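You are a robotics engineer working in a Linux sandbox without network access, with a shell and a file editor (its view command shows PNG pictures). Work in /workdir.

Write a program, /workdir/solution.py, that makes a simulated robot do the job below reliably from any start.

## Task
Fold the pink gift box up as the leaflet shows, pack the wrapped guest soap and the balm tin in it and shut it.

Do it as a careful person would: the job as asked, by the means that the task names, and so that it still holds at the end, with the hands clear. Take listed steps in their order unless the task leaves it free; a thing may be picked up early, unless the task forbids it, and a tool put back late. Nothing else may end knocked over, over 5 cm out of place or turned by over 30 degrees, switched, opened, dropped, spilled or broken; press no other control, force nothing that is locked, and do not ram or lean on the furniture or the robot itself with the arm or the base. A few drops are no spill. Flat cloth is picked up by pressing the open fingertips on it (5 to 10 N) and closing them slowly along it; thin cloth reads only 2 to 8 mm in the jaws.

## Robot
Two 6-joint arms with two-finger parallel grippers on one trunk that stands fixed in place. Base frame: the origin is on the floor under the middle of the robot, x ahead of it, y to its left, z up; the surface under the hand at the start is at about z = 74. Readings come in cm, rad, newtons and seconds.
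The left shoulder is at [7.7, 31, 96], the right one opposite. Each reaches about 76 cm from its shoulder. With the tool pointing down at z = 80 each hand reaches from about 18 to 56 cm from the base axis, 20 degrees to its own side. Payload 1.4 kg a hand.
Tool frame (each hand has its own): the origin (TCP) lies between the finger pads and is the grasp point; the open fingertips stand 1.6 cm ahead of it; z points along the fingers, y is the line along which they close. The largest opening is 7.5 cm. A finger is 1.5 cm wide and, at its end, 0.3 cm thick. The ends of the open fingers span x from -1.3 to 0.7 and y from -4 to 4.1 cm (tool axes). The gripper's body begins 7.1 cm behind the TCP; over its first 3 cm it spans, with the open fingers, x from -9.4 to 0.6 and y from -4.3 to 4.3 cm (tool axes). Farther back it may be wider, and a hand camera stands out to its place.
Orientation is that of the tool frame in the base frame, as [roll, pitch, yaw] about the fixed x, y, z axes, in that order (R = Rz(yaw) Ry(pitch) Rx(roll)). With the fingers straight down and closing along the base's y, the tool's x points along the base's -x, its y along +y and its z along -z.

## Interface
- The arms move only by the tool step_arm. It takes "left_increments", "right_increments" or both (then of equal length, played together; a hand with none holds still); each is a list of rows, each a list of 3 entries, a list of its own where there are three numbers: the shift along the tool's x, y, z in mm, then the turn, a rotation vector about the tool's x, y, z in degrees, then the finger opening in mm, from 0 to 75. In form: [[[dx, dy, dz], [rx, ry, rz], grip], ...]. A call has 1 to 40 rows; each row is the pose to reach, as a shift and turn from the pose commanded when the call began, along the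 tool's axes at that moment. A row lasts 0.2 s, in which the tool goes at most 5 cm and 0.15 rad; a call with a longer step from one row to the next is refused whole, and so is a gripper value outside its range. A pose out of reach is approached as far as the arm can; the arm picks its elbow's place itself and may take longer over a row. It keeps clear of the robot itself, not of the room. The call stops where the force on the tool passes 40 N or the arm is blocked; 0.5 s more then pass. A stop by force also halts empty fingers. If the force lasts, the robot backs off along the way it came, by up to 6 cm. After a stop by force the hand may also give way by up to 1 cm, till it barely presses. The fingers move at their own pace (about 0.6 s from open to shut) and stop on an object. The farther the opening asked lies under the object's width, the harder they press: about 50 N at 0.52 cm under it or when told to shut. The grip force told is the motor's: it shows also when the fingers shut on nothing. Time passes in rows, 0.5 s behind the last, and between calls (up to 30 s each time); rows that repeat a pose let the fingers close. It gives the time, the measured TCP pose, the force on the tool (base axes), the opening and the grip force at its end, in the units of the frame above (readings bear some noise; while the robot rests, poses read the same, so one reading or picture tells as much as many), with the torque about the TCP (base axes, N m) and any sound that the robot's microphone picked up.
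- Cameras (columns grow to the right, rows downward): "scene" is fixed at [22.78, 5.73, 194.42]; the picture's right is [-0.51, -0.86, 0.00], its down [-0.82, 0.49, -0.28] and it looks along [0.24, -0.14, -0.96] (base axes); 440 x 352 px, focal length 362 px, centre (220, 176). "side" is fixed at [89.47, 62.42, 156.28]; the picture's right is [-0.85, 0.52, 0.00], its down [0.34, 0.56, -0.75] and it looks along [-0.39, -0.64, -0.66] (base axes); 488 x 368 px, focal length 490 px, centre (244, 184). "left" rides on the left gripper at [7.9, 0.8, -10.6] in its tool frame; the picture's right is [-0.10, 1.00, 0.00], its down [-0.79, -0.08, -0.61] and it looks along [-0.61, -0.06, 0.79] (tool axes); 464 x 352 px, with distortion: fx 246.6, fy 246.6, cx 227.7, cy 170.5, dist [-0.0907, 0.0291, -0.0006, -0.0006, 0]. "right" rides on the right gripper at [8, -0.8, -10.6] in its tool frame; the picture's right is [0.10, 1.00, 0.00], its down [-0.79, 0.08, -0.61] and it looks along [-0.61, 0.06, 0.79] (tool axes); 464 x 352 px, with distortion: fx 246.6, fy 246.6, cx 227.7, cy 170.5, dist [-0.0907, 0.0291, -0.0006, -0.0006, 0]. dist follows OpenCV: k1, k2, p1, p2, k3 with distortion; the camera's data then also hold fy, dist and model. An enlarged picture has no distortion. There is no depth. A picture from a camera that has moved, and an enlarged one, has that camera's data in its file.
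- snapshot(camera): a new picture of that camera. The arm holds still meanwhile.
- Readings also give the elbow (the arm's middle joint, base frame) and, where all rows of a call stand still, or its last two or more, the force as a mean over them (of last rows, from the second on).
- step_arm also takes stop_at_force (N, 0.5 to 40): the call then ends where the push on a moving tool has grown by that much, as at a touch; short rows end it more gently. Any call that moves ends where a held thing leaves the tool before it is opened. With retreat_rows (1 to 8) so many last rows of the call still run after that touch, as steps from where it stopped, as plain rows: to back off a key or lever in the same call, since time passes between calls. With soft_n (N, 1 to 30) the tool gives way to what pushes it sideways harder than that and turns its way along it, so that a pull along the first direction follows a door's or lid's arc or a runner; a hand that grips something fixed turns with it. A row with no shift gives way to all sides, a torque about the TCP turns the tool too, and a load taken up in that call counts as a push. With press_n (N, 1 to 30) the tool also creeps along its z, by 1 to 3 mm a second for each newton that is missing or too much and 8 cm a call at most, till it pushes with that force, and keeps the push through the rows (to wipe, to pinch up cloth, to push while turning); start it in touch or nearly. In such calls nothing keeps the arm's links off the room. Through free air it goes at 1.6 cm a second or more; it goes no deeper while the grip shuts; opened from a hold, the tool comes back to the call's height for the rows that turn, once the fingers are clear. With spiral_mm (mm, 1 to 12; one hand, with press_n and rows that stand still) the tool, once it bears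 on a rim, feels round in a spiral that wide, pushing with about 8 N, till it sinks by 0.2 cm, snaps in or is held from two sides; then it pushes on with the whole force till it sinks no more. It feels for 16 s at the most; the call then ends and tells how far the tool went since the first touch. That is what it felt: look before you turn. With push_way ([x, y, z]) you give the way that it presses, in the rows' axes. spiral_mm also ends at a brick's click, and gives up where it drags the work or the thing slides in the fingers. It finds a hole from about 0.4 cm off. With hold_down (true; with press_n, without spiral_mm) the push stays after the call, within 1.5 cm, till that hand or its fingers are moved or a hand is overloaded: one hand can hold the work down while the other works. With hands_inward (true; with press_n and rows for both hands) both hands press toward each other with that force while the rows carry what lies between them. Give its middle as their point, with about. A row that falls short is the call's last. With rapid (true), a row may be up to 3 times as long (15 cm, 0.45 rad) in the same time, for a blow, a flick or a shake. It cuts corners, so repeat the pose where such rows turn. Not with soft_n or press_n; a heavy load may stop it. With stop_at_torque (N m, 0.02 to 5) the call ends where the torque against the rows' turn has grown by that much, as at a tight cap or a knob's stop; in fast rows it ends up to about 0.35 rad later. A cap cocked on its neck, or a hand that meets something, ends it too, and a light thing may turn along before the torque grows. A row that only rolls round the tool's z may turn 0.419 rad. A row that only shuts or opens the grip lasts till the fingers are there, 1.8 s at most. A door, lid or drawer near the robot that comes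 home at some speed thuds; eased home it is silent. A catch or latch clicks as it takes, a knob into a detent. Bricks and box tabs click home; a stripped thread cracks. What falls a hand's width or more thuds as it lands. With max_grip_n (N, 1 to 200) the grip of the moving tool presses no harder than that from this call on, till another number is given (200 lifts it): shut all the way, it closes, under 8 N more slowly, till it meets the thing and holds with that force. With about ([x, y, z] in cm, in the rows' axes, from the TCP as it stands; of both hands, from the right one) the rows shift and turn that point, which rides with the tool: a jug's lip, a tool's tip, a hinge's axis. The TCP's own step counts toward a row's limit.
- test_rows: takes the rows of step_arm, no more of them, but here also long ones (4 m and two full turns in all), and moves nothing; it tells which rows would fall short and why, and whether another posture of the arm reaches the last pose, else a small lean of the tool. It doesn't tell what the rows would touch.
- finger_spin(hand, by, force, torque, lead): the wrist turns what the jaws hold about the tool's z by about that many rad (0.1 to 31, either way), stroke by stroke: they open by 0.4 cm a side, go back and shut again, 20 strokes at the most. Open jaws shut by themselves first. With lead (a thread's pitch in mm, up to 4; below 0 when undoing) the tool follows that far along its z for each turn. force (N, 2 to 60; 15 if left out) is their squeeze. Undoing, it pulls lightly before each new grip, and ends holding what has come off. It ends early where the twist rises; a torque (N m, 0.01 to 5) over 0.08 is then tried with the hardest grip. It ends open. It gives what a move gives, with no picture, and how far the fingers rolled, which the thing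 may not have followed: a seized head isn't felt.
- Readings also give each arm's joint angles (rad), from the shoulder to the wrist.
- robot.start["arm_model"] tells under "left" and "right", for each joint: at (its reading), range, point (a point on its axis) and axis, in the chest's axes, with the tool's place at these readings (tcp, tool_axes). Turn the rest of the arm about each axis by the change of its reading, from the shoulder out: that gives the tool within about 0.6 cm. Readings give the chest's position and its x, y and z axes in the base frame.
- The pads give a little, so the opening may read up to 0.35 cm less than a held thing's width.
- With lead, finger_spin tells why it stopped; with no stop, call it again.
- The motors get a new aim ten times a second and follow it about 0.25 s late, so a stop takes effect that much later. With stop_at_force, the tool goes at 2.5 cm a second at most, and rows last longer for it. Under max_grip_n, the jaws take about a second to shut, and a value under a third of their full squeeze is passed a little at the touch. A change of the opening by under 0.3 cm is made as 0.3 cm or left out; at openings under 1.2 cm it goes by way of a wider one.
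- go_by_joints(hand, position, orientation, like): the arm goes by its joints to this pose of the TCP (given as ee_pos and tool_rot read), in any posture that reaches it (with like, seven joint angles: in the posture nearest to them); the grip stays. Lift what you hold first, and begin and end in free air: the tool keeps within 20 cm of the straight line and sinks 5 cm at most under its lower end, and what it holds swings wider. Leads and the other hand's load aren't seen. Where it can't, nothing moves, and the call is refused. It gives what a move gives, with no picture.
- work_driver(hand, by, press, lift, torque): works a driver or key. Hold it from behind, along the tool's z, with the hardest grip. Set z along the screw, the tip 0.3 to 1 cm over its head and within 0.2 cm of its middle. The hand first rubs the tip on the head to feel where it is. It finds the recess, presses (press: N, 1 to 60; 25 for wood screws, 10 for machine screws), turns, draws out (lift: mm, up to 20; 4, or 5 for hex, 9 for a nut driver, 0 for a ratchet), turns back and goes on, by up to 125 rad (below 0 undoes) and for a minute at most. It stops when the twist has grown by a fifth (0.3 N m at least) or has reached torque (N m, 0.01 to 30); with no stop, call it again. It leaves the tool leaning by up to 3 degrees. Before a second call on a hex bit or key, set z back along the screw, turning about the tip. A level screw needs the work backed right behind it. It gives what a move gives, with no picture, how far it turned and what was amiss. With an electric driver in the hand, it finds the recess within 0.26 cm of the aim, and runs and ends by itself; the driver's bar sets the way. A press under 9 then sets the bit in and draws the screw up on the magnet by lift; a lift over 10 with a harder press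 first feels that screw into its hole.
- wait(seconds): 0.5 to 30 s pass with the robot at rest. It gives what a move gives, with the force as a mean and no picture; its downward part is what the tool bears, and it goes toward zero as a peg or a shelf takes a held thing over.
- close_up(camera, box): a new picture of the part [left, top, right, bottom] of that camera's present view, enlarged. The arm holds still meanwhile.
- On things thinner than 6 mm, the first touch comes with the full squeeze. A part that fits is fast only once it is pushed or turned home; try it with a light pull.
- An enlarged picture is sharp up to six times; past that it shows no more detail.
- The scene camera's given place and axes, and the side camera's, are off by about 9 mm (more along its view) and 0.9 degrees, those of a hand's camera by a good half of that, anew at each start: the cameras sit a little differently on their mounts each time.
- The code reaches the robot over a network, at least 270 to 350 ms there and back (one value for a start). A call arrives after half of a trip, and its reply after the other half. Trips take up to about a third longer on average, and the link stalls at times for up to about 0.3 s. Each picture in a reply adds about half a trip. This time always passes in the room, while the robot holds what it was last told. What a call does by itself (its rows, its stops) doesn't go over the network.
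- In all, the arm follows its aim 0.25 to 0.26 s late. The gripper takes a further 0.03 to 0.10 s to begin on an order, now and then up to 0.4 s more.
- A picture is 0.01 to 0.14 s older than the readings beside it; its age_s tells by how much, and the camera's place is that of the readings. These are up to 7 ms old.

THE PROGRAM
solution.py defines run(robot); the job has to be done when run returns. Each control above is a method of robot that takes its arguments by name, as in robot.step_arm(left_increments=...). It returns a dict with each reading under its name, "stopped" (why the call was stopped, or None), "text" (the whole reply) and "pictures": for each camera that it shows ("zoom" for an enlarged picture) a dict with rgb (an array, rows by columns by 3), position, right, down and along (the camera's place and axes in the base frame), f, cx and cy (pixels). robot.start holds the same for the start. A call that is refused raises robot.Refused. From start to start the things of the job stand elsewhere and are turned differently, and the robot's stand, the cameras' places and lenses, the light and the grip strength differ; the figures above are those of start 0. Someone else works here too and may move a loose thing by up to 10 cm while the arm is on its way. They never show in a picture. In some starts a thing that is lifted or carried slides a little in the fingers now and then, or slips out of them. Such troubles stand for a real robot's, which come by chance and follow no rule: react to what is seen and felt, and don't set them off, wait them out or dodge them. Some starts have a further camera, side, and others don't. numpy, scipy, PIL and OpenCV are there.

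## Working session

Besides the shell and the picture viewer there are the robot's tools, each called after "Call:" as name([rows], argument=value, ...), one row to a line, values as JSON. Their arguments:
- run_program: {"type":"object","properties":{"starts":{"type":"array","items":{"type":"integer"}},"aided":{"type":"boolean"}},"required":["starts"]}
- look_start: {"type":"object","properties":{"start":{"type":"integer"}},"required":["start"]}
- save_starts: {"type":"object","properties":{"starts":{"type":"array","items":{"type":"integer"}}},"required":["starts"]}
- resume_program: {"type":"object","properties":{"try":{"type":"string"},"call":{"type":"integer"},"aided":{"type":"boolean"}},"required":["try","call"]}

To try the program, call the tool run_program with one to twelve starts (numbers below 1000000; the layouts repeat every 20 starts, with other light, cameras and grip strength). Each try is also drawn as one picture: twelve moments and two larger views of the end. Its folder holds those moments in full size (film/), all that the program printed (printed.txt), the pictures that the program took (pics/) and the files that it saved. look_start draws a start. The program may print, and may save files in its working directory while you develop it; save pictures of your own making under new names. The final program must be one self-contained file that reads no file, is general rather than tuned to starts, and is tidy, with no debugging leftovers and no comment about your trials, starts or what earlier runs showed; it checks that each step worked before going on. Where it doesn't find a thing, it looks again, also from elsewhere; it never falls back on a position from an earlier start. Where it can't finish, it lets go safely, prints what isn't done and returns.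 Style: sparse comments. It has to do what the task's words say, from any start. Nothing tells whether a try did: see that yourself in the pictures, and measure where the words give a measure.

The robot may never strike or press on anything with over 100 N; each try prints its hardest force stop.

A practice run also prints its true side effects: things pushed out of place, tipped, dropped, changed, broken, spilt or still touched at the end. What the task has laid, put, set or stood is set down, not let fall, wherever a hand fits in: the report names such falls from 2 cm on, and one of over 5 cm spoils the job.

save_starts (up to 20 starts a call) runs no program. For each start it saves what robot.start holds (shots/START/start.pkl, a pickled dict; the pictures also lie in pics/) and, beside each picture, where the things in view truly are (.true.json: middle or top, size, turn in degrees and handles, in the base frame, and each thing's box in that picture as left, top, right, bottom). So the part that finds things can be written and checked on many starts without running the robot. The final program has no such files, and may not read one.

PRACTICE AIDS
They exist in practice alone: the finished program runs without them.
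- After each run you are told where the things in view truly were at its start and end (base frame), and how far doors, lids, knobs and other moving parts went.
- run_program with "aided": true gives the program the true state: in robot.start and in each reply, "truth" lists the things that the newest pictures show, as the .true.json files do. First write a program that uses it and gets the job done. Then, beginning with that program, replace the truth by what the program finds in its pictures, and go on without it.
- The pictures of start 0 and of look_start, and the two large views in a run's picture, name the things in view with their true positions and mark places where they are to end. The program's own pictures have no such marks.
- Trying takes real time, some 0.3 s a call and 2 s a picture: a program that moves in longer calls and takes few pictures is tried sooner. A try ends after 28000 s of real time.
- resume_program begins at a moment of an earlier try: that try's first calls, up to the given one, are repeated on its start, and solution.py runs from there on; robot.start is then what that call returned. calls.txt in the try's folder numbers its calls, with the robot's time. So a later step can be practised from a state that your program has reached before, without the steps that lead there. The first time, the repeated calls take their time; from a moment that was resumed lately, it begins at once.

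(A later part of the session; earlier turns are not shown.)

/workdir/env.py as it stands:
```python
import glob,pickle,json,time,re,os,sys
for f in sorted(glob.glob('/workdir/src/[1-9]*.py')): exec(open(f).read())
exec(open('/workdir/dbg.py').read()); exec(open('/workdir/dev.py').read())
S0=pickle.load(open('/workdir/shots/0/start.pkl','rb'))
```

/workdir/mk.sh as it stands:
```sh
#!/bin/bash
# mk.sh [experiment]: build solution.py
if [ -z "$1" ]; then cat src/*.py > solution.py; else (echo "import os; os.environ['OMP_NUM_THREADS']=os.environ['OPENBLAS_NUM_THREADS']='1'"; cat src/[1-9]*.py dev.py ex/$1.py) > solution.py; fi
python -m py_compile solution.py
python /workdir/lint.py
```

```bash
cd /workdir && cat src/35_track.py; sed -n 60,135p src/50_rig.py
```

```text
# ---------------------------------------------------------------- seeing the box in any state of folding

def make_creases():
    """For each point of the rim, the panel whose crease it lies on; 0 for a cut edge."""
    crease = np.zeros(len(RIM_PANEL), int)
    for i, (parent, pivot, axis, outline) in list(enumerate(PANELS.values()))[1:]:
        along, across = np.array(axis), np.array([-axis[1], axis[0]])
        ends = [p @ along for p in np.array(outline) if abs((p - pivot) @ across) < 0.01]
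        crease[np.isin(RIM_PANEL, (i, NAMES.index(parent))) & (abs((RIM_UV - pivot) @ across) < 0.01)
               & (RIM_UV @ along > min(ends) - 0.1) & (RIM_UV @ along < max(ends) + 0.1)] = i
    return crease


RIM_CREASE = make_creases()
EDGE = np.nonzero((RIM_CREASE != RIM_PANEL) | (RIM_PANEL == 0))[0]


class Sight:
    """What a view tells about the box: where card is, and how sharply the picture changes across any line."""

    def __init__(self, view, clutter):
        self.view, self.start = view, view.T
        R, G, B = cv2.split(cv2.GaussianBlur(view.mended, (0, 0), 0.7) + 12)
        red, clear = np.log(R / G), view.hidden == 0
        gate = np.clip((np.log(B / G) + 0.3) / 0.15, 0, 1) * np.clip((0.95 - red) / 0.2, 0, 1) * np.clip((R - B) / 6, 0, 1)
        card = cv2.morphologyEx(np.clip((red - 0.12) / 0.14, 0, 1) * gate, cv2.MORPH_CLOSE, disc(1))
        outlines = cv2.findContours(np.uint8(card > 0.5), cv2.RETR_EXTERNAL, cv2.CHAIN_APPROX_SIMPLE)[0]
        enclosed = cv2.drawContours(np.zeros_like(card), outlines, -1, 1, -1)
        self.evidence = np.maximum(2 * card - 1, enclosed - 1) * np.clip((R - 30) / 20, 0, 1) * clear * ~view.glare
        self.evidence[clutter & (self.evidence > 0)] = 0
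        dx, dy = (cv2.Sobel(np.dstack([np.log(R + 10), 1.5 * red]), -1, *d, scale=1 / 8) for d in ((1, 0), (0, 1)))
        near = cv2.dilate(card, disc(2)) * cv2.erode(np.uint8(clear), disc(1))
        relief = np.dstack([(a * b).sum(2) for a, b in ((dx, dx), (dx, dy), (dy, dy))])
        relief *= (near / (relief[..., 0] + relief[..., 2] + 0.04 ** 2))[..., None]
        self.fine, self.wide = (cv2.GaussianBlur(relief, (0, 0), blur) for blur in (0.8, 2.0))

    @staticmethod
    def across(relief, px, normal):
        xx, xy, yy = np.moveaxis(sample(relief, px), -1, 0)
        return xx * normal[..., 0] ** 2 + 2 * xy * normal[..., 0] * normal[..., 1] + yy * normal[..., 1] ** 2

    def edges(self, state, which):
        """For many states, the rim's points in their panels and in the picture, their normals and their visible lengths."""
        view, frames, panel = self.view, panel_frames(state).reshape(-1, len(NAMES), 4, 4), RIM_PANEL[which]
        eyes = (inv(frames) @ view.T[:, 3])[..., :3]
        uv, out, eye = RIM_UV[which], RIM_OUT[which], eyes[:, panel]
        cut_shows = (np.sum((eye[..., :2] - uv) * out, -1) > 0) & (RIM_CREASE[which] == 0)
        local = np.dstack([uv + 0 * eye[..., :2], np.where(cut_shows, 0, np.sign(eye[..., 2]) * CARD / 2)])
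        axes = frames[:, panel, :3]
        points = np.sum(axes[..., :3] * local[:, :, None], -1) + axes[..., 3]
        px = view.project(points)
        along = view.project(points + 0.05 * (axes[..., 1] * out[:, :1] - axes[..., 0] * out[:, 1:])) - px
        length = norm(along, axis=-1) + 1e-9
        rays, shown = np.float32(np.swapaxes(points - view.T[:3, 3], 1, 2)), view.shows(points)
        short = 1 - 0.35 / norm(rays, axis=1)
        for i, (normals, limits) in enumerate(BOUNDS):
            d, e = np.float32(np.swapaxes(frames[:, i, :3, :3], 1, 2)) @ rays, np.float32(eyes[:, i, :, None])
            t = -e[:, 2] / (d[:, 2] + 1e-9)
            beyond = np.float32(normals) @ (e[:, :2] + t[:, None] * d[:, :2]) - np.float32(limits)[:, None]
            shown &= (beyond.max(1) > 0.1) | (t < 0) | (t > short) | (panel == i) | (RIM_CREASE[which] == i) & (i > 0)
        fold = np.sum(axes[..., 2] * frames[..., :3, 2][:, RIM_CREASE[which]], -1)
        sharp = np.where(RIM_CREASE[which] > 0, np.clip(0.9 - fold, 0, 0.5), 1)
        return local, px, along[..., ::-1] * (1, -1) / length[..., None], 10 * length * shown * sharp

    def shadow(self, corners):
        """The pixels that panels with these corners cover."""
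        mask = np.zeros(self.evidence.shape, np.uint8)
        for outline in np.split(np.int32(8 * self.view.project(corners).clip(-2000, 2000)), CORNER_SPLITS):
            cv2.fillConvexPoly(mask, outline, 1, shift=3)
        return mask

    def score(self, state):
        """How well each of many states agrees with the picture."""
        _, px, normal, length = self.edges(state, EDGE[::2])
        sharp = np.minimum(self.across(self.wide, px, normal), 0.55)
        cover = [cv2.sumElems(self.evidence * self.shadow(corners))[0] for corners in all_corners(state)]
        return 2 * np.sum(length * (sharp - 0.25), 1) / 0.3 + np.array(cover) / 4

    def match(self, state, reach):
        """Pairs the edges that should show with those found; returns their misfit, as a function, and their weights."""
        local, px, normal, length = (a[0] for a in self.edges(state, EDGE))
        keep = (length > 0.3) | (length == length.max())
        panel, local, px, normal = RIM_PANEL[EDGE][keep], local[keep], px[keep], normal[keep]
        steps = np.arange(-reach - 1, reach + 2)
        sharp = self.across(self.fine, px[:, None] + steps[:, None] * normal[:, None], normal[:, None])
        best = steps[np.argmax(sharp * (1 - 0.5 * (steps / (reach + 1)) ** 2), 1)]
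        peak = np.maximum(sharp - 0.5 * sharp.max(1, keepdims=True), 0) * (abs(steps - best[:, None]) <= 3) + 1e-9
        seen = px + (peak @ steps / peak.sum(1))[:, None] * normal

        def error(frames, x):
            return np.sum((self.view.project(place_points(frames, panel, local), self.start @ nudge(x)) - seen) * normal, 1)

        return error, np.clip(sharp.max(1) / 0.4 - 0.4, 0, 1) * np.minimum(length[keep] / 4, 1)


CORNER_PANEL = np.repeat(np.arange(len(NAMES)), [len(outline) for outline in OUTLINES])
CORNER_SPLITS = np.nonzero(np.diff(CORNER_PANEL))[0] + 1


def all_corners(state):
    frames = panel_frames(state).reshape(-1, len(NAMES), 4, 4)[:, CORNER_PANEL, :3]
    return np.sum(frames[..., :3] * np.concatenate(OUTLINES)[:, None], -1) + frames[..., 3]


class Tracker:
    """Finds the state of the box in a view from above and others, given the last one seen and the one expected."""

    def __init__(self, views, seen, expected, free, table=None):
        self.sights = [Sight(view, table.covers(view) if table else False) for view in views]
        self.seen, self.expected, self.free = seen, expected, free
        self.slips = np.zeros((len(views), 6))

    def best(self, states):
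        score = sum(sight.score(states) for sight in self.sights)
        for name in self.free:
            odd = np.minimum(abs(states[name] - self.expected[name]), 3 + abs(states[name] - self.seen[name]))
            score = score - 8 * np.log1p((odd / 8) ** 2)
        i = np.argmax(score)
        return score[i], {key: float(value[i] if np.ndim(value) else value) for key, value in states.items()}

    def slide(self, state, yaws, reach):
        """The state moved to where its shadow covers the card seen from above best."""
        sight, floor = self.sights[0], box_axes(state)[:3, 3]
        evidence, best = cv2.resize(sight.evidence, None, fx=0.25, fy=0.25, interpolation=cv2.INTER_AREA), (-np.inf,)
        pad = int(reach * sight.view.f / sight.view.depth(floor) / 4) + 1
        evidence = cv2.copyMakeBorder(evidence, *[pad] * 4, cv2.BORDER_CONSTANT, value=-0.2)
        for yaw, corners in zip(yaws, all_corners({**state, 'yaw': yaws})):
            shape = cv2.resize(np.float32(sight.shadow(corners)), None, fx=0.25, fy=0.25, interpolation=cv2.INTER_AREA)
            _, top, _, at = cv2.minMaxLoc(cv2.matchTemplate(evidence, shape, cv2.TM_CCORR))
            best = max(best, (top - 0.2 * abs(yaw - state['yaw']), yaw, at))
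        x, y, _ = sight.view.on_plane(sight.view.project(floor) + 4 * (np.array(best[2]) - pad), TABLE)[0]
        return {**state, 'x': x, 'y': y, 'yaw': best[1]}

    def scan(self, state, names):
        for name in names:
            low = -4 if name in ('front', 'back', 'outerL', 'outerR') else -28
            state = self.best({**state, name: np.r_[state[name], np.arange(low, 112, 7)]})[1]
        return state

    def scan_chains(self, state, changed):
        """Tries all shapes of a side that was rolled, and of the lid with its tuck."""
        first, second, _ = cuboid(range(0, 91, 10), range(0, 101, 10), (0,)).T
        for root, *rest in ('outerL', 'topL', 'innerL'), ('outerR', 'topR', 'innerR'), ('lid', 'tuck'):
            if set(rest) & set(changed):
                state = self.best({**state, root: np.r_[state[root], first], **{name: np.r_[state[name], second] for name in rest}})[1]
        return state

    def refine(self, state, reaches):
        keys, start = [*PLACE, *self.free], state
        sigma = np.r_[3, 3, 10, [10] * len(self.free), [0.02] * 3, [0.0002] * 3, ([0.3] * 3 + [0.012] * 3) * (len(self.sights) - 1)]
        x = np.r_[np.zeros(len(keys)), self.slips.ravel()]

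        def unpack(x):
            return {**start, **{key: start[key] + d for key, d in zip(keys, x)}}, x[len(keys):].reshape(-1, 6)

        def error(x):
            state, slips = unpack(x)
            frames = panel_frames(state)
            return np.concatenate([error(frames, slip) for error, slip in zip(errors, slips)])

        for reach in reaches:
            errors, weights = zip(*(sight.match(state, reach) for sight in self.sights))
            x, _ = robust_fit(error, np.concatenate(weights), x, sigma, 0.4 + reach / 4, 1)
            state, self.slips = unpack(x)
            for sight, slip in zip(self.sights, self.slips):
                sight.view.T = sight.start @ nudge(slip)
        return state

    def scan_place(self, state, size):
        steps = np.r_[cuboid(range(-2, 3), range(-2, 3), (0,)), cuboid(range(-1, 2), range(-1, 2), (-4, 4))] * size
        return self.best({**state, **{key: state[key] + d for key, d in zip(PLACE, steps.T)}})[1]

    def run(self):
        seen, expected = self.seen, self.expected
        changed = [name for name in self.free if abs(expected[name] - seen[name]) > 8]
        yaws = np.arange(min(seen['yaw'], expected['yaw']) - 36, max(seen['yaw'], expected['yaw']) + 37, 3)
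        starts = []
        for state in [expected] + [{**expected, **{name: seen[name] for name in changed}}] * bool(changed):
            moved = self.slide(state, yaws, 25)
            starts += [state, self.slide(moved, moved['yaw'] + np.arange(-3, 3.1, 1), 3)]
        state = self.best({key: np.array([start[key] for start in starts]) for key in expected})[1]
        for size, reaches in (0.9, (7, 4)), (0.5, (4, 3)):
            state = self.scan(self.scan_chains(self.scan_place(state, size), changed), self.free)
            state = self.refine(self.scan_place(state, size / 2), reaches)
        for top, inner in ('topL', 'innerL'), ('topR', 'innerR'):
            if top in self.free:
                state[top] = state[inner] = (state[top] + state[inner]) / 2
        flat = ['floor']
        for name in self.free:
            if PANELS[name][0] in flat and state[name] < 10:
                flat.append(name)
        self.free = [name for name in self.free if name not in flat]
        return self.refine({**state, **dict.fromkeys(flat[1:], 0.0)}, (3,)) if flat[1:] else state

    def misfit(self, state):
        """How much of the card seen from above is at odds with the state, as a share of all; gifts may hide the floor."""
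        sight = self.sights[0]
        floor = sight.view.project(apply(box_axes(state), cuboid((-5.6, 5.6), (-8, 8), (0, 2.5))))
        shadow, card = sight.shadow(all_corners(state)[0]), sight.evidence > 0.5
        card &= np.any([blob for blob in blobs(cv2.erode(np.uint8(card), disc(2)), 200) if shadow[blob].any()] + [shadow], 0)
        odd = (sight.evidence < -0.5) & (cv2.erode(shadow, disc(2)) > 0) | card & (cv2.dilate(shadow, disc(3)) == 0)
        return (cv2.fillConvexPoly(np.uint8(odd), cv2.convexHull(np.int32(floor)), 0).sum() + 100) / (card.sum() + 100)


        for arm in self.arms:
            usual, swings = pose(rz(20 * arm.side) @ ry(-20) @ DOWN, (33, 48 * arm.side, TABLE + 20)), np.array([0, 20, 35, 50])
            poses = np.array([about(arm.shoulder, rz(arm.side * swing)) @ usual for swing in swings])
            cost = hidden_share(arm, poses, WORK_AREA, self.scene_pose[:3, 3]) + 0.003 * swings + (arm.joints(poses)[1] < 0.15)
            self.rests[arm.name] = poses[np.argmin(cost)]

    def other(self, arm):
        return self.right if arm is self.left else self.left

    def play(self, rows, free=False, **options):
        """Runs a row of steps with each arm; False if the motion was cut short."""
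        orders = {arm: [(arm.aim, arm.step.grip)] for arm in rows}
        for i in range(max(len(steps) for steps in rows.values())):
            steps = {arm: r[min(i, len(r) - 1)] for arm, r in rows.items()}
            ends = {arm: (orders[arm][-1][0], arm.order(step)) for arm, step in steps.items()}
            count = int(max(row_count(*e, 4.7, 8.2) for e in ends.values())) + 1
            for arm, step in steps.items():
                orders[arm] += [(blend(*ends[arm], (n + 1) / count), step.grip) for n in range(count)]
                arm.step = step
        for first in range(1, len(orders[arm]), 40):
            arguments = dict(options)
            for arm, all_rows in orders.items():
                part = all_rows[first:first + 40]
                ways = [(twist(inv(arm.aim) @ T), grip) for T, grip in part]
                arguments[arm.name + '_increments'] = [
                    [(10 * w[:3]).tolist(), np.degrees(w[3:]).tolist(), float(np.clip(10 * grip, 0, 75))]
                    for w, grip in ways]
                arm.aim = part[-1][0]
            reply = self.robot.step_arm(**arguments)
            self.heard, self.stopped = self.heard + reply['text'], reply['stopped'] or ''
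            for arm in self.arms:
                arm.note(reply)
            if reply['stopped'] or 'out of reach' in reply['text']:
                for arm in orders:
                    arm.forget_aim()
                return False
        for arm in orders if free else ():
            arm.aim = blend(arm.aim, arm.read, 0.6)
        return True

    def move(self, paths, pace=2.0, turn=6.0, hold=1, **options):
        """Takes each hand through its steps on straight lines, in time with the other hand."""
        rows = {arm: [arm.step] for arm in paths}
        for i in range(max(len(path) for path in paths.values())):
            legs = {}
            for arm, path in paths.items():
                a, b = rows[arm][-1], path[min(i, len(path) - 1)]
                legs[arm] = a, Step(b.pose, a.grip if b.grip is None else b.grip, b.force, b.torque)
            count = int(max(max(row_count(a.pose, b.pose, pace, turn), norm(a.force - b.force) / 2.5)
                            for a, b in legs.values())) + 1
            for arm, (a, b) in legs.items():
                rows[arm] += [a.toward(b, (n + 1) / count) for n in range(count)]
        return self.play({arm: r[1:] + r[-1:] * hold for arm, r in rows.items()}, **options)

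    def route(self, arm, goal, clear):
        """Poses that lead through the air to the goal, with the hand that high over the table on the way."""
        def raised(T, height):
            best = T
            for rise in np.arange(1, height - lowest(T) + 1):
                for back in range(12):
                    inward = (arm.shoulder - T[:3, 3]) * (1, 1, 0)
                    higher = shift(*(inward / norm(inward) * back + (0, 0, rise))) @ T
                    if arm.joints(higher)[1] > 0.02:
                        best = higher
                        break
            return best

        start = arm.step.pose
        for height in np.arange(clear, 36, 3):
            a, b = raised(start, height), raised(goal, height)
            qa, qb = arm.joints(a)[0], arm.joints(b)[0]
            across = [arm.chain(qa + t * (qb - qa))[0] @ TIP for t in np.linspace(0, 1, 9)[1:-1]]
            ends = min(beam_gap(start), beam_gap(goal), 2.5)
            if beam_gap(np.array(across)).min() >= ends and min(map(lowest, across)) > clear - 2:
                break
        return [a, *across, b, goal]
```

```bash
cd /workdir && export OMP_NUM_THREADS=1 OPENBLAS_NUM_THREADS=1; ls runs/116_start1212/*.pkl | head -40 | tr '\n' ' '; (time timeout 500 python mock.py runs/116_start1212/$(ls runs/116_start1212/ | grep pkl | grep ck_ | head -1) 2500) 2>&1 | tail -50; cat dev.py | head -120
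```

```text
runs/116_start1212/ck_0041.pkl runs/116_start1212/ck_0055.pkl runs/116_start1212/ck_0068.pkl runs/116_start1212/ck_0081.pkl runs/116_start1212/ck_0123.pkl runs/116_start1212/ck_0166.pkl runs/116_start1212/ck_0212.pkl runs/116_start1212/ck_0226.pkl runs/116_start1212/ck_0265.pkl runs/116_start1212/ck_0298.pkl runs/116_start1212/ck_0315.pkl runs/116_start1212/ck_0341.pkl runs/116_start1212/ck_0372.pkl runs/116_start1212/ck_0399.pkl runs/116_start1212/ck_0417.pkl runs/116_start1212/ck_0447.pkl runs/116_start1212/ck_0487.pkl runs/116_start1212/ck_0529.pkl runs/116_start1212/ck_0547.pkl runs/116_start1212/ck_0588.pkl runs/116_start1212/ck_0620.pkl runs/116_start1212/ck_0639.pkl runs/116_start1212/ck_0667.pkl runs/116_start1212/ck_0678.pkl runs/116_start1212/ck_0698.pkl runs/116_start1212/ck_0720.pkl runs/116_start1212/ck_0751.pkl runs/116_start1212/ck_0779.pkl runs/116_start1212/ck_0804.pkl runs/116_start1212/ck_0830.pkl runs/116_start1212/ck_0856.pkl runs/116_start1212/ck_0884.pkl runs/116_start1212/ck_0913.pkl runs/116_start1212/ck_0942.pkl runs/116_start1212/ck_0959.pkl runs/116_start1212/con_0366.pkl runs/116_start1212/con_0441.pkl runs/116_start1212/gift_0727.pkl runs/116_start1212/gift_0734.pkl runs/116_start1212/gift_0737.pkl Traceback (most recent call last):
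  File "/workdir/mock.py", line 26, in <module>
    job=resume(Mock(),sys.argv[1],Dry)
  File "<string>", line 142, in resume
IndexError: list index out of range

real	0m0.565s
user	0m0.489s
sys	0m0.077s
def wrap(a): return (a + 180) % 360 - 180
# ---- development harness (not part of the final program)
import pickle, os, sys, time
np.set_printoptions(precision=2, suppress=True, linewidth=170)
GIFT_NAMES = {'soap': 'wrapped guest soap', 'tin': 'balm tin'}
def say(*a, **k):
    with open('log.txt', 'a') as f: print(*a, **k, file=f)
class Spy:
    def __init__(s, robot):
        s._r = robot; s.start = robot.start; s.Refused = robot.Refused; s.n = 0; s.T = {}; s.log = []; s.clock = 0; s.seen(robot.start)
    def seen(s, r):
        for t in r.get('truth', []) or []: s.T[t['name'].replace('pink gift box', 'box').strip()] = dict(t, n=s.n)
        s.clock = r.get('clock', s.clock)
    def __getattr__(s, name):
        def f(**kw):
            r = getattr(s._r, name)(**kw); s.n += 1; s.seen(r); s.last = r
            if name in ('step_arm', 'wait'):
                for l in r['text'].split('\n'):
                    if l.strip() and not l.startswith(('clock', 'left_', 'right_', 'chest', 'right joints', 'left joints')) and 'so far' not in l: say(f' [{s.n}]>>', l.replace('out of reach, approached as far as the arm can','OOR').replace('; the commanded pose is now the measured one','')[:110], end=' ')
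            if 'box' in s.T:
                with open('trace.txt', 'a') as f: f.write(f"{s.n} {s.clock:.0f} {name} " + fmt(s.truth()) + ''.join(' | %s %s %.0f' % (k[-4:], np.array(s.T[k]['centre']), s.T[k]['yaw']) for k in GIFT_NAMES.values() if k in s.T) + ''.join(' | %s w%.2f g%.0f %s' % (a, r.get(a + '_width', 0), r.get(a + '_gripper_force', 0), np.array(r.get(a + '_ee_pos', [0])).round(1)) for a in ('left', 'right')) + '\n')
            return r
        return f
    def angles(s):
        short = lambda k: k[4:].replace('left ', 'L').replace('right ', 'R').replace(' wall', '').replace('wall ', '').replace('front ear', 'fe').replace('back ear', 'be').replace('lid ', '').replace(' flap', '')
        return ' '.join(f"{short(k)}={t['now']:.0f}" + ('?' if t['n'] < s.n - 1 else '') for k, t in s.T.items() if 'now' in t and abs(t['now']) > .7)
    def truth(s):
        b = s.T['box']; st = dict(x=b['centre'][0], y=b['centre'][1], yaw=wrap(b['yaw'] + 90))
        for k, t in s.T.items():
            if 'now' in t:
                w = k[4:].split(); side = {'left': 'L', 'right': 'R'}.get(w[0], '')
                if side: w = w[1:]
                nm = ' '.join(w[:2]) if 'ear' in w else 'top' if 'top' in w else 'wing' if 'wing' in w else 'tuck' if 'tuck' in w else w[0]
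                if nm + side in PANELS: st[nm + side] = t['now']
        F = panel_frames(dict(st, x=0, y=0, yaw=0)); A = [0j]; B = [complex(*b['centre'][:2])]
        for k, i, c in (('lid', 'lid', (17.92, 0)), ('left inner wall', 'innerL', (0, 19.66)), ('right inner wall', 'innerR', (0, -19.66)), ('left outer wall', 'outerL', (0, 12.24)), ('right outer wall', 'outerR', (0, -12.24)), ('front wall', 'front', (-9.05, 0)), ('back wall', 'back', (9.05, 0))):
            t = s.T.get('box ' + k)
            if t and t['n'] == b['n'] and i in ('outerL', 'outerR', 'front', 'back'): A.append(complex(*apply(F[NAMES.index(i)], (*c, 0))[:2])); B.append(complex(*t['centre'][:2]))
        if len(A) > 2:
            A = np.array(A); B = np.array(B); r = np.sum((B - B.mean()) * np.conj(A - A.mean())); st['yaw'] += np.clip(wrap(np.degrees(np.angle(r)) - st['yaw']), -.5, .5)
        return st
    def box(s):
        st = s.truth(); T = s.T['gauge']['T'] @ box_axes(st)
        return dict(st, x=T[0, 3], y=T[1, 3], yaw=np.degrees(np.arctan2(T[1, 0], T[0, 0])))
    def set_gauge(s, box): s.T['gauge'] = dict(T=box_axes(box) @ inv(box_axes(s.truth())))
def freeze(o):
    d = dict(o.__dict__); d.pop('robot', None); d.pop('rig', None); d.pop('table', None); return d
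def ck_key(rig): return ' '.join('%.2f' % v for a in rig.arms for v in np.insert(a.q, 2, 0))
def checkpoint(name, rig, **extra):
    arms = [dict(freeze(a), step=a.step.__dict__) for a in rig.arms]
    d = {k: v for k, v in freeze(rig).items() if k not in ('left', 'right', 'arms')}
    pickle.dump(dict(arms=arms, rig=d, extra=extra, n=rig.robot.n, T=rig.robot.T), open(f'ck_{name}.pkl', 'wb'))
    open(f'ck_{name}.key', 'w').write(ck_key(rig))
    pass
def restore(path, robot):
    c = pickle.load(open(path, 'rb')); rig = Rig.__new__(Rig); rig.__dict__.update(c['rig']); rig.robot = robot
    arms = []
    for d in c['arms']:
        a = Arm.__new__(Arm); a.__dict__.update(d); a.step = Step(**a.step); a.skews = np.cross(np.eye(3), a.axes[:, None]); arms.append(a)
    rig.left, rig.right = rig.arms = tuple(arms); robot.n = c['n']; robot.T = {**c['T'], **robot.T}
    return rig, c['extra']
def tipin(arm, state): return (inv(box_axes(state)) @ arm.now())[:3, 3]
def fmt(st): return ' '.join(f'{k}={v:.1f}' if k in ('x', 'y', 'yaw') else f'{k}={v:.0f}' for k, v in st.items() if abs(v) > .7)
def tell(steps, room, state=None, every=1):
    B = inv(box_axes(state)) if state else np.eye(4)
    for s, r in list(zip(steps, room))[::every]:
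        T = B @ s.pose; z = T[:3, 2]; tilt = np.degrees(np.arccos(-z[2])); az = np.degrees(np.arctan2(z[1], z[0]))
        S = (rz(az) @ ry(-tilt) @ DOWN).T @ T[:3, :3]
        print('  p%5.1f%6.1f%5.1f az%5.0f tilt%3.0f spin%5.0f' % (*T[:3, 3], az, tilt, np.degrees(np.arctan2(S[1, 0], S[0, 0]))), np.minimum(r, 2).round(1))
class FakeRobot:
    Refused = Exception
    def __init__(s, st): s.start = st

def thaw(cls, d):
    o = cls.__new__(cls); o.__dict__.update(d); return o
def pack_view(v): return dict(rgb=v.rgb, T=v.T, f=v.f, dist=v.dist, cx=v.centre[0] + .5, cy=v.centre[1] + .5, hidden=v.hidden)
def unpack_view(d):
    v = View(d, d['T']); v.hidden = d['hidden']; return v
def short(k): return k.replace('front ear', 'fe').replace('back ear', 'be').replace('outer', 'o').replace('inner', 'i').replace('top', 't').replace('wing', 'w')
def diff(a, b, tol=1.5): return ' '.join(f'{k}={v:.1f}' if k in PLACE else f'{short(k)}={v:.0f}' for k, v in a.items() if abs(v - b.get(k, 0)) > (.3 if k in 'xy' else tol))
def errors(st, truth):
    e = {k: st[k] - truth[k] for k in st}
    for k in 'LR': e['top' + k] += e.pop('inner' + k)
    return ' '.join(f'{short(k)}{v:+.1f}' if k in PLACE else f'{short(k)}{v:+.0f}' for k, v in e.items() if abs(v) > (.35 if k in 'xy' else 1.3 if k == 'yaw' else 5 if k in ('front', 'back', 'lid') else 14))
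class Dev(Job):
    use_truth = False; stop = None; tag = ''
    def true_state(s): return {**dict.fromkeys(NAMES[1:], 0.), **s.rig.robot.box()}
    def track(s, views, free):
        rec = dict(tag=s.tag, seen=s.seen, expected=s.state, truth=s.true_state(), views=[pack_view(v) for v in views], free=list(free))
        st, misfit = Job.track(s, views, free); clear = misfit < .07; n = s.rig.robot.n; bad = errors(st, rec['truth'])
        if len(views) > 1 and (bad or not clear or s.keep): pickle.dump(rec, open(f'obs_{n:04d}.pkl', 'wb'))
        if len(views) > 1 and (bad or not clear): say(f'\n   err{n}', bad, '' if clear else 'UNCLEAR%.2f' % misfit, end='')
        if len(views) == 1:
            sh = Sight(views[0], False).shadow(all_corners(rec['truth'])[0]) > 0; vis = np.mean(views[0].hidden[sh] == 0); e = place_of(st) - place_of(rec['truth'])
            with open('vis.txt', 'a') as f: print(n, s.tag, '%.2f' % vis, e.round(2), '%.2f' % misfit, file=f)
            if (abs(e) > (.5, .5, 2)).any(): pickle.dump(rec, open(f'con_{n:04d}.pkl', 'wb'))
        return st, misfit
    keep = False; last = None
    def observe(s):
        r = s.rig.robot; before = s.last or s.seen; Job.observe(s); truth = s.last = s.true_state()
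        if s.use_truth: s.state = s.seen = truth
        say('\n  =>', diff(truth, before), f'[n{r.n} t{r.clock:.0f}]'); s.ck()
    def has_moved(s, *a):
        old = s.state; m = Job.has_moved(s, *a)
        if m: say('MOVED', (place_of(s.state) - place_of(old)).round(1), 'err', (place_of(s.state) - place_of(s.true_state())).round(1), end=' ')
        return m
    def true_gifts(s):
        r = s.rig.robot
        return {k: r.T['gauge']['T'] @ pose(rz(r.T[n]['yaw']), np.r_[r.T[n]['centre'][:2], r.T[n]['foot_top_z'][0]]) for k, n in GIFT_NAMES.items() if n in r.T}
    def spot(s, gift, views, centre, reach, cell=.25):
        ok = Job.spot(s, gift, views, centre, reach, cell); T = s.true_gifts().get(gift.name, np.eye(4))
        say('spot', (gift.pose - T)[:2, 3].round(1) if ok else 'NONE', end=' ')
        if not ok or norm((gift.pose - T)[:2, 3]) > .7: pickle.dump(dict(name=gift.name, truth=s.true_state(), views=[pack_view(v) for v in views], gifts=s.true_gifts(), centre=centre), open(f'gift_{s.rig.robot.n:04d}.pkl', 'wb'))
        return ok
    def next_step(s):
        n = Job.next_step(s); s.tag = n and n[0].__name__ + ' ' + n[1]
        if s.stop and s.tag and s.tag.startswith(s.stop): raise Trouble('stop')
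        if n and getattr(s, 'said', None) != (s.tag, s.rig.robot.n): s.said = (s.tag, s.rig.robot.n); say('#', s.tag, end=' ')
        return n
    def drag(s, place): say('drag', np.round(place), end=' '); Job.drag(s, place)
```

```bash
cd /workdir && sed -n 120,170p dev.py; cat ex/full.py
```

```text
    def drag(s, place): say('drag', np.round(place), end=' '); Job.drag(s, place)
    def carry(s, place): say('carry', np.round(place), end=' '); Job.carry(s, place)
    def begin(s, task):
        room = s.plan(task)[2]; say('room', room[:-1].min(0).round(1), room[-1].round(1), end=' '); return Job.begin(s, task)
    def follow(s, worker, steps, pace=.8, feel=False):
        s.following = (worker, s.true_state()); s.lag = 0; s.wide = 0
        try: Job.follow(s, worker, steps, pace, feel)
        finally: s.following = None; say('lag%.1f' % s.lag + ('w%.1f' % s.wide) * bool(s.wide > .6), end=' ')
    following = None
    def must(s, paths, **o):
        try: Job.must(s, paths, **o)
        finally:
            if s.following:
                t = s.true_state(); name = s.tag.split(' ', 1)[1]; keys = {'inner': ['outer' + name[-1], 'top' + name[-1], name], 'lid': ['lid', 'tuck'], 'tuck': ['lid', 'tuck']}.get(name.rstrip('LR'), [name])
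                w = s.following[0]; s.lag = max(s.lag, norm((w.step.pose - w.now())[:3, 3])); s.wide = max(s.wide, w.width - w.step.grip)
                if name == 'back' and w is s.left: keys = ['back', 'lid']
                say('/'.join('%.0f' % t[k] for k in keys), end=' ')
    def back_off(s): say('\n  !! back off', end=' '); Job.back_off(s)
    def ck(s):
        d = {k: v for k, v in s.__dict__.items() if k in ('state', 'seen', 'done', 'tries')}
        checkpoint(f'{s.rig.robot.n:04d}', s.rig, job=d, gifts={k: g.pose for k, g in s.gifts.items()})
def resume(robot, path, cls=None):
    robot = Spy(robot); rig, ex = restore(glob.glob('/workdir/runs/' + path)[-1], robot)
    rig.stopped = ''; d = pickle.load(open(sorted(glob.glob('/workdir/runs/*_' + path.split('/')[0].split('_')[-1] + '/table.pkl'))[-1], 'rb')); table = Table([unpack_view(v) for v in d['views']], d['blank']); job = (cls or Dev)(rig, ex['job']['state'], table); job.__dict__.update(ex['job'])
    for k, T in ex['gifts'].items(): job.gifts[k].pose = T
    return job
def fresh(robot, cls=None):
    robot = Spy(robot); rig = Rig(robot); T0 = globals()['Table']
    def Tab(views, blank): pickle.dump(dict(views=[pack_view(v) for v in views], blank=blank), open('table.pkl', 'wb')); return T0(views, blank)
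    globals()['Table'] = Tab; blank, table = survey(rig); globals()['Table'] = T0
    robot.set_gauge(blank); say('cal', fmt(blank), 'gauge', twist(robot.T['gauge']['T']), 'n', robot.n)
    job = (cls or Dev)(rig, blank, table); job.ck(); return job
def finish(job):
    try: job.run(); print('DONE', end=' '); job.withdraw()
    except Trouble as t: print('FAILED', t, end=' ')
    print(job.tag, f't={job.rig.robot.clock:.0f} n={job.rig.robot.n} cpu={time.process_time():.0f}', {k: v for k, v in job.tries.items() if v > 1})
import glob
def auto_resume(robot, run='*', cls=None):
    q = np.array([*robot.start['left_joint angles'], *robot.start['right_joint angles']])
    fs = sorted(glob.glob(f'/workdir/runs/{run}/ck_*.key'))[::-1]; f = min(fs, key=lambda f: round(abs(np.array(open(f).read().split(), float) - q).max(), 2))
    say('resumed', f); return resume(robot, f[len('/workdir/runs/'):-3] + 'pkl', cls)
class Verbose(Dev):
    def must(s, paths, **o):
        try: Job.must(s, paths, **o)
        finally:
            if s.following:
                w = s.following[0]; r = s.rig.robot.last; t = s.true_state(); B = box_axes(s.state)[:3, :3]; goal = paths[w][-1]
                low = lambda T, g: min(apply(T, cuboid((0,), (-g / 2, g / 2), (0,))), key=lambda p: p[2])
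                e = twist(inv(w.read) @ w.aim); name = s.tag.split(' ', 1)[1]
                say('\n   v%d a%.0f' % (s.rig.robot.n, t.get(name, 0)), 'tip', (B.T @ (low(w.now(), w.width) - low(goal.pose, goal.grip))).round(1), 'z%.1f' % (low(w.now(), w.width)[2] - TABLE),
                    'rot%.0f' % np.degrees(norm(twist(inv(goal.pose) @ w.now())[3:])), 'lead%.1f/%.2f' % (norm(e[:3]), norm(e[3:])), 'q', w.q.round(2), 'F', (B.T @ r[w.name + '_wrist_force']).round(0), 'want', (B.T @ -goal.force).round(0), end=' ')
def run(robot): finish(fresh(robot))
```

```bash
cd /workdir && export OMP_NUM_THREADS=1 OPENBLAS_NUM_THREADS=1; (time timeout 550 python mock.py 116_start1212/ck_0041.pkl 2500) 2>&1 | tail -50
```

```text
DONE None t=617 n=734 cpu=342 {('fold_wing', 'wingL'): 2, ('fold_wing', 'wingR'): 2}
352 t283]
# roll_side innerL room [0.7 2.1 2.  0.3] [2.  3.8 1.6 1.6] 45/0/0 45/0/0 45/0/0 45/0/0 45/0/0 45/0/0 45/0/0 lag0.0 90/90/90 90/90/90 90/90/90 90/90/90 90/90/90 90/90/90 90/90/90 90/90/90 90/90/90 90/90/90 90/90/90 lag0.0 
  => back=90 feL=90 beL=90 oL=90 tL=90 iL=90 [n399 t328]
# lock_side topL  [400]>> click click  [401]>> click click  [402]>> click click  [403]>> click click  [404]>> click click  [405]>> click click  [406]>> click click  [407]>> click click  [408]>> click click  [409]>> click click  [410]>> click click  [411]>> click click 
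  =>  [n413 t340]
# raise_side outerR room [1.2 3.3 0.9 1.4] [0.9 1.6 0.8 0.6] 45 45 45 45 45 45 45 45 45 45 45 45 45 45 45 45 45 45 45 45 45 45 45 45 45 lag0.0 
  => oR=45 [n448 t373]
# roll_side innerR room [1.1 2.1 2.  0.2] [1.2 2.9 1.1 2.7] 90/90/90 90/90/90 90/90/90 90/90/90 90/90/90 90/90/90 90/90/90 90/90/90 90/90/90 90/90/90 90/90/90 lag0.0 
  => feR=90 beR=90 oR=90 tR=90 iR=90 [n486 t409]
# lock_side topR  [487]>> click click  [488]>> click click  [489]>> click click  [490]>> click click  [491]>> click click  [492]>> click click  [493]>> click click  [494]>> click click  [495]>> click click  [496]>> click click  [497]>> click click  [498]>> click click 
  =>  [n500 t421]
# pack tin 
  =>  [n520 t436]

  =>  [n527 t439]
# pack soap 
  =>  [n547 t454]

  =>  [n557 t458]
# fold_wing wingL room [1.4 2.3 0.9 2.7] [1.5 3.6 1.1 1.9] 0 lag0.0 50 50 50 50 50 50 50 50 50 lag0.0 
  => wL=50 [n578 t477]
# fold_wing wingL room [2.7 3.8 2.  1.4] [2.6 3.9 1.2 1.7] 90 90 90 90 90 90 90 90 90 90 90 lag0.0 
  => wL=90 [n599 t496]
# fold_wing wingR carry [ 42. -11. -12.] 
  => x=42.0 y=-11.0 yaw=-12.0 [n610 t505]
room [1.4 3.4 2.  1.7] [1.1 4.  0.7 1.5] 0 lag0.0 50 50 50 50 50 50 50 50 50 lag0.0 
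  => wR=50 [n631 t524]
# fold_wing wingR room [1.6 3.1 2.  1.5] [1.8 3.5 1.9 1.3] 90 90 90 90 90 90 90 90 90 90 90 lag0.0 
  => wR=90 [n652 t543]
# lower_lid lid room [0.9 1.7 1.6 0.9] [1.2 5.5 1.6 1.1] 48/0 48/0 48/0 48/0 48/0 48/0 48/0 48/0 48/0 48/0 lag0.0 
  => lid=48 [n672 t561]
# crease_tuck tuck room [1.3 1.9 1.5 1. ] [1.1 5.5 1.3 3. ] 46/53 46/53 46/53 46/53 46/53 46/53 46/53 46/53 46/53 46/53 46/53 46/53 46/53 46/53 lag0.0 
  => lid=46 tuck=53 [n696 t583]
# tuck_in tuck room [1.5 2.5 1.6 1.6] [1.1 5.5 1.3 2.6] 91/88 91/88 91/88 91/88 91/88 91/88 91/88 91/88 91/88 lag0.0 91/88 91/88 91/88 91/88 91/88 lag0.0 
  => lid=91 tuck=88 [n720 t605]
# press_lid lid 91/88 91/88 91/88 91/88 91/88 91/88 lag0.0 
  =>  [n732 t615]


real	5m50.737s
user	5m38.434s
sys	0m4.014s
```

```bash
cd /workdir && ./mk.sh && python lint.py u && cp solution.py final_119.py && rm -rf src_119 && cp -r src src_119 && grep -c "" solution.py && grep -n "truth\|pickle\|open(" solution.py
```

```text
unused []
2619
```

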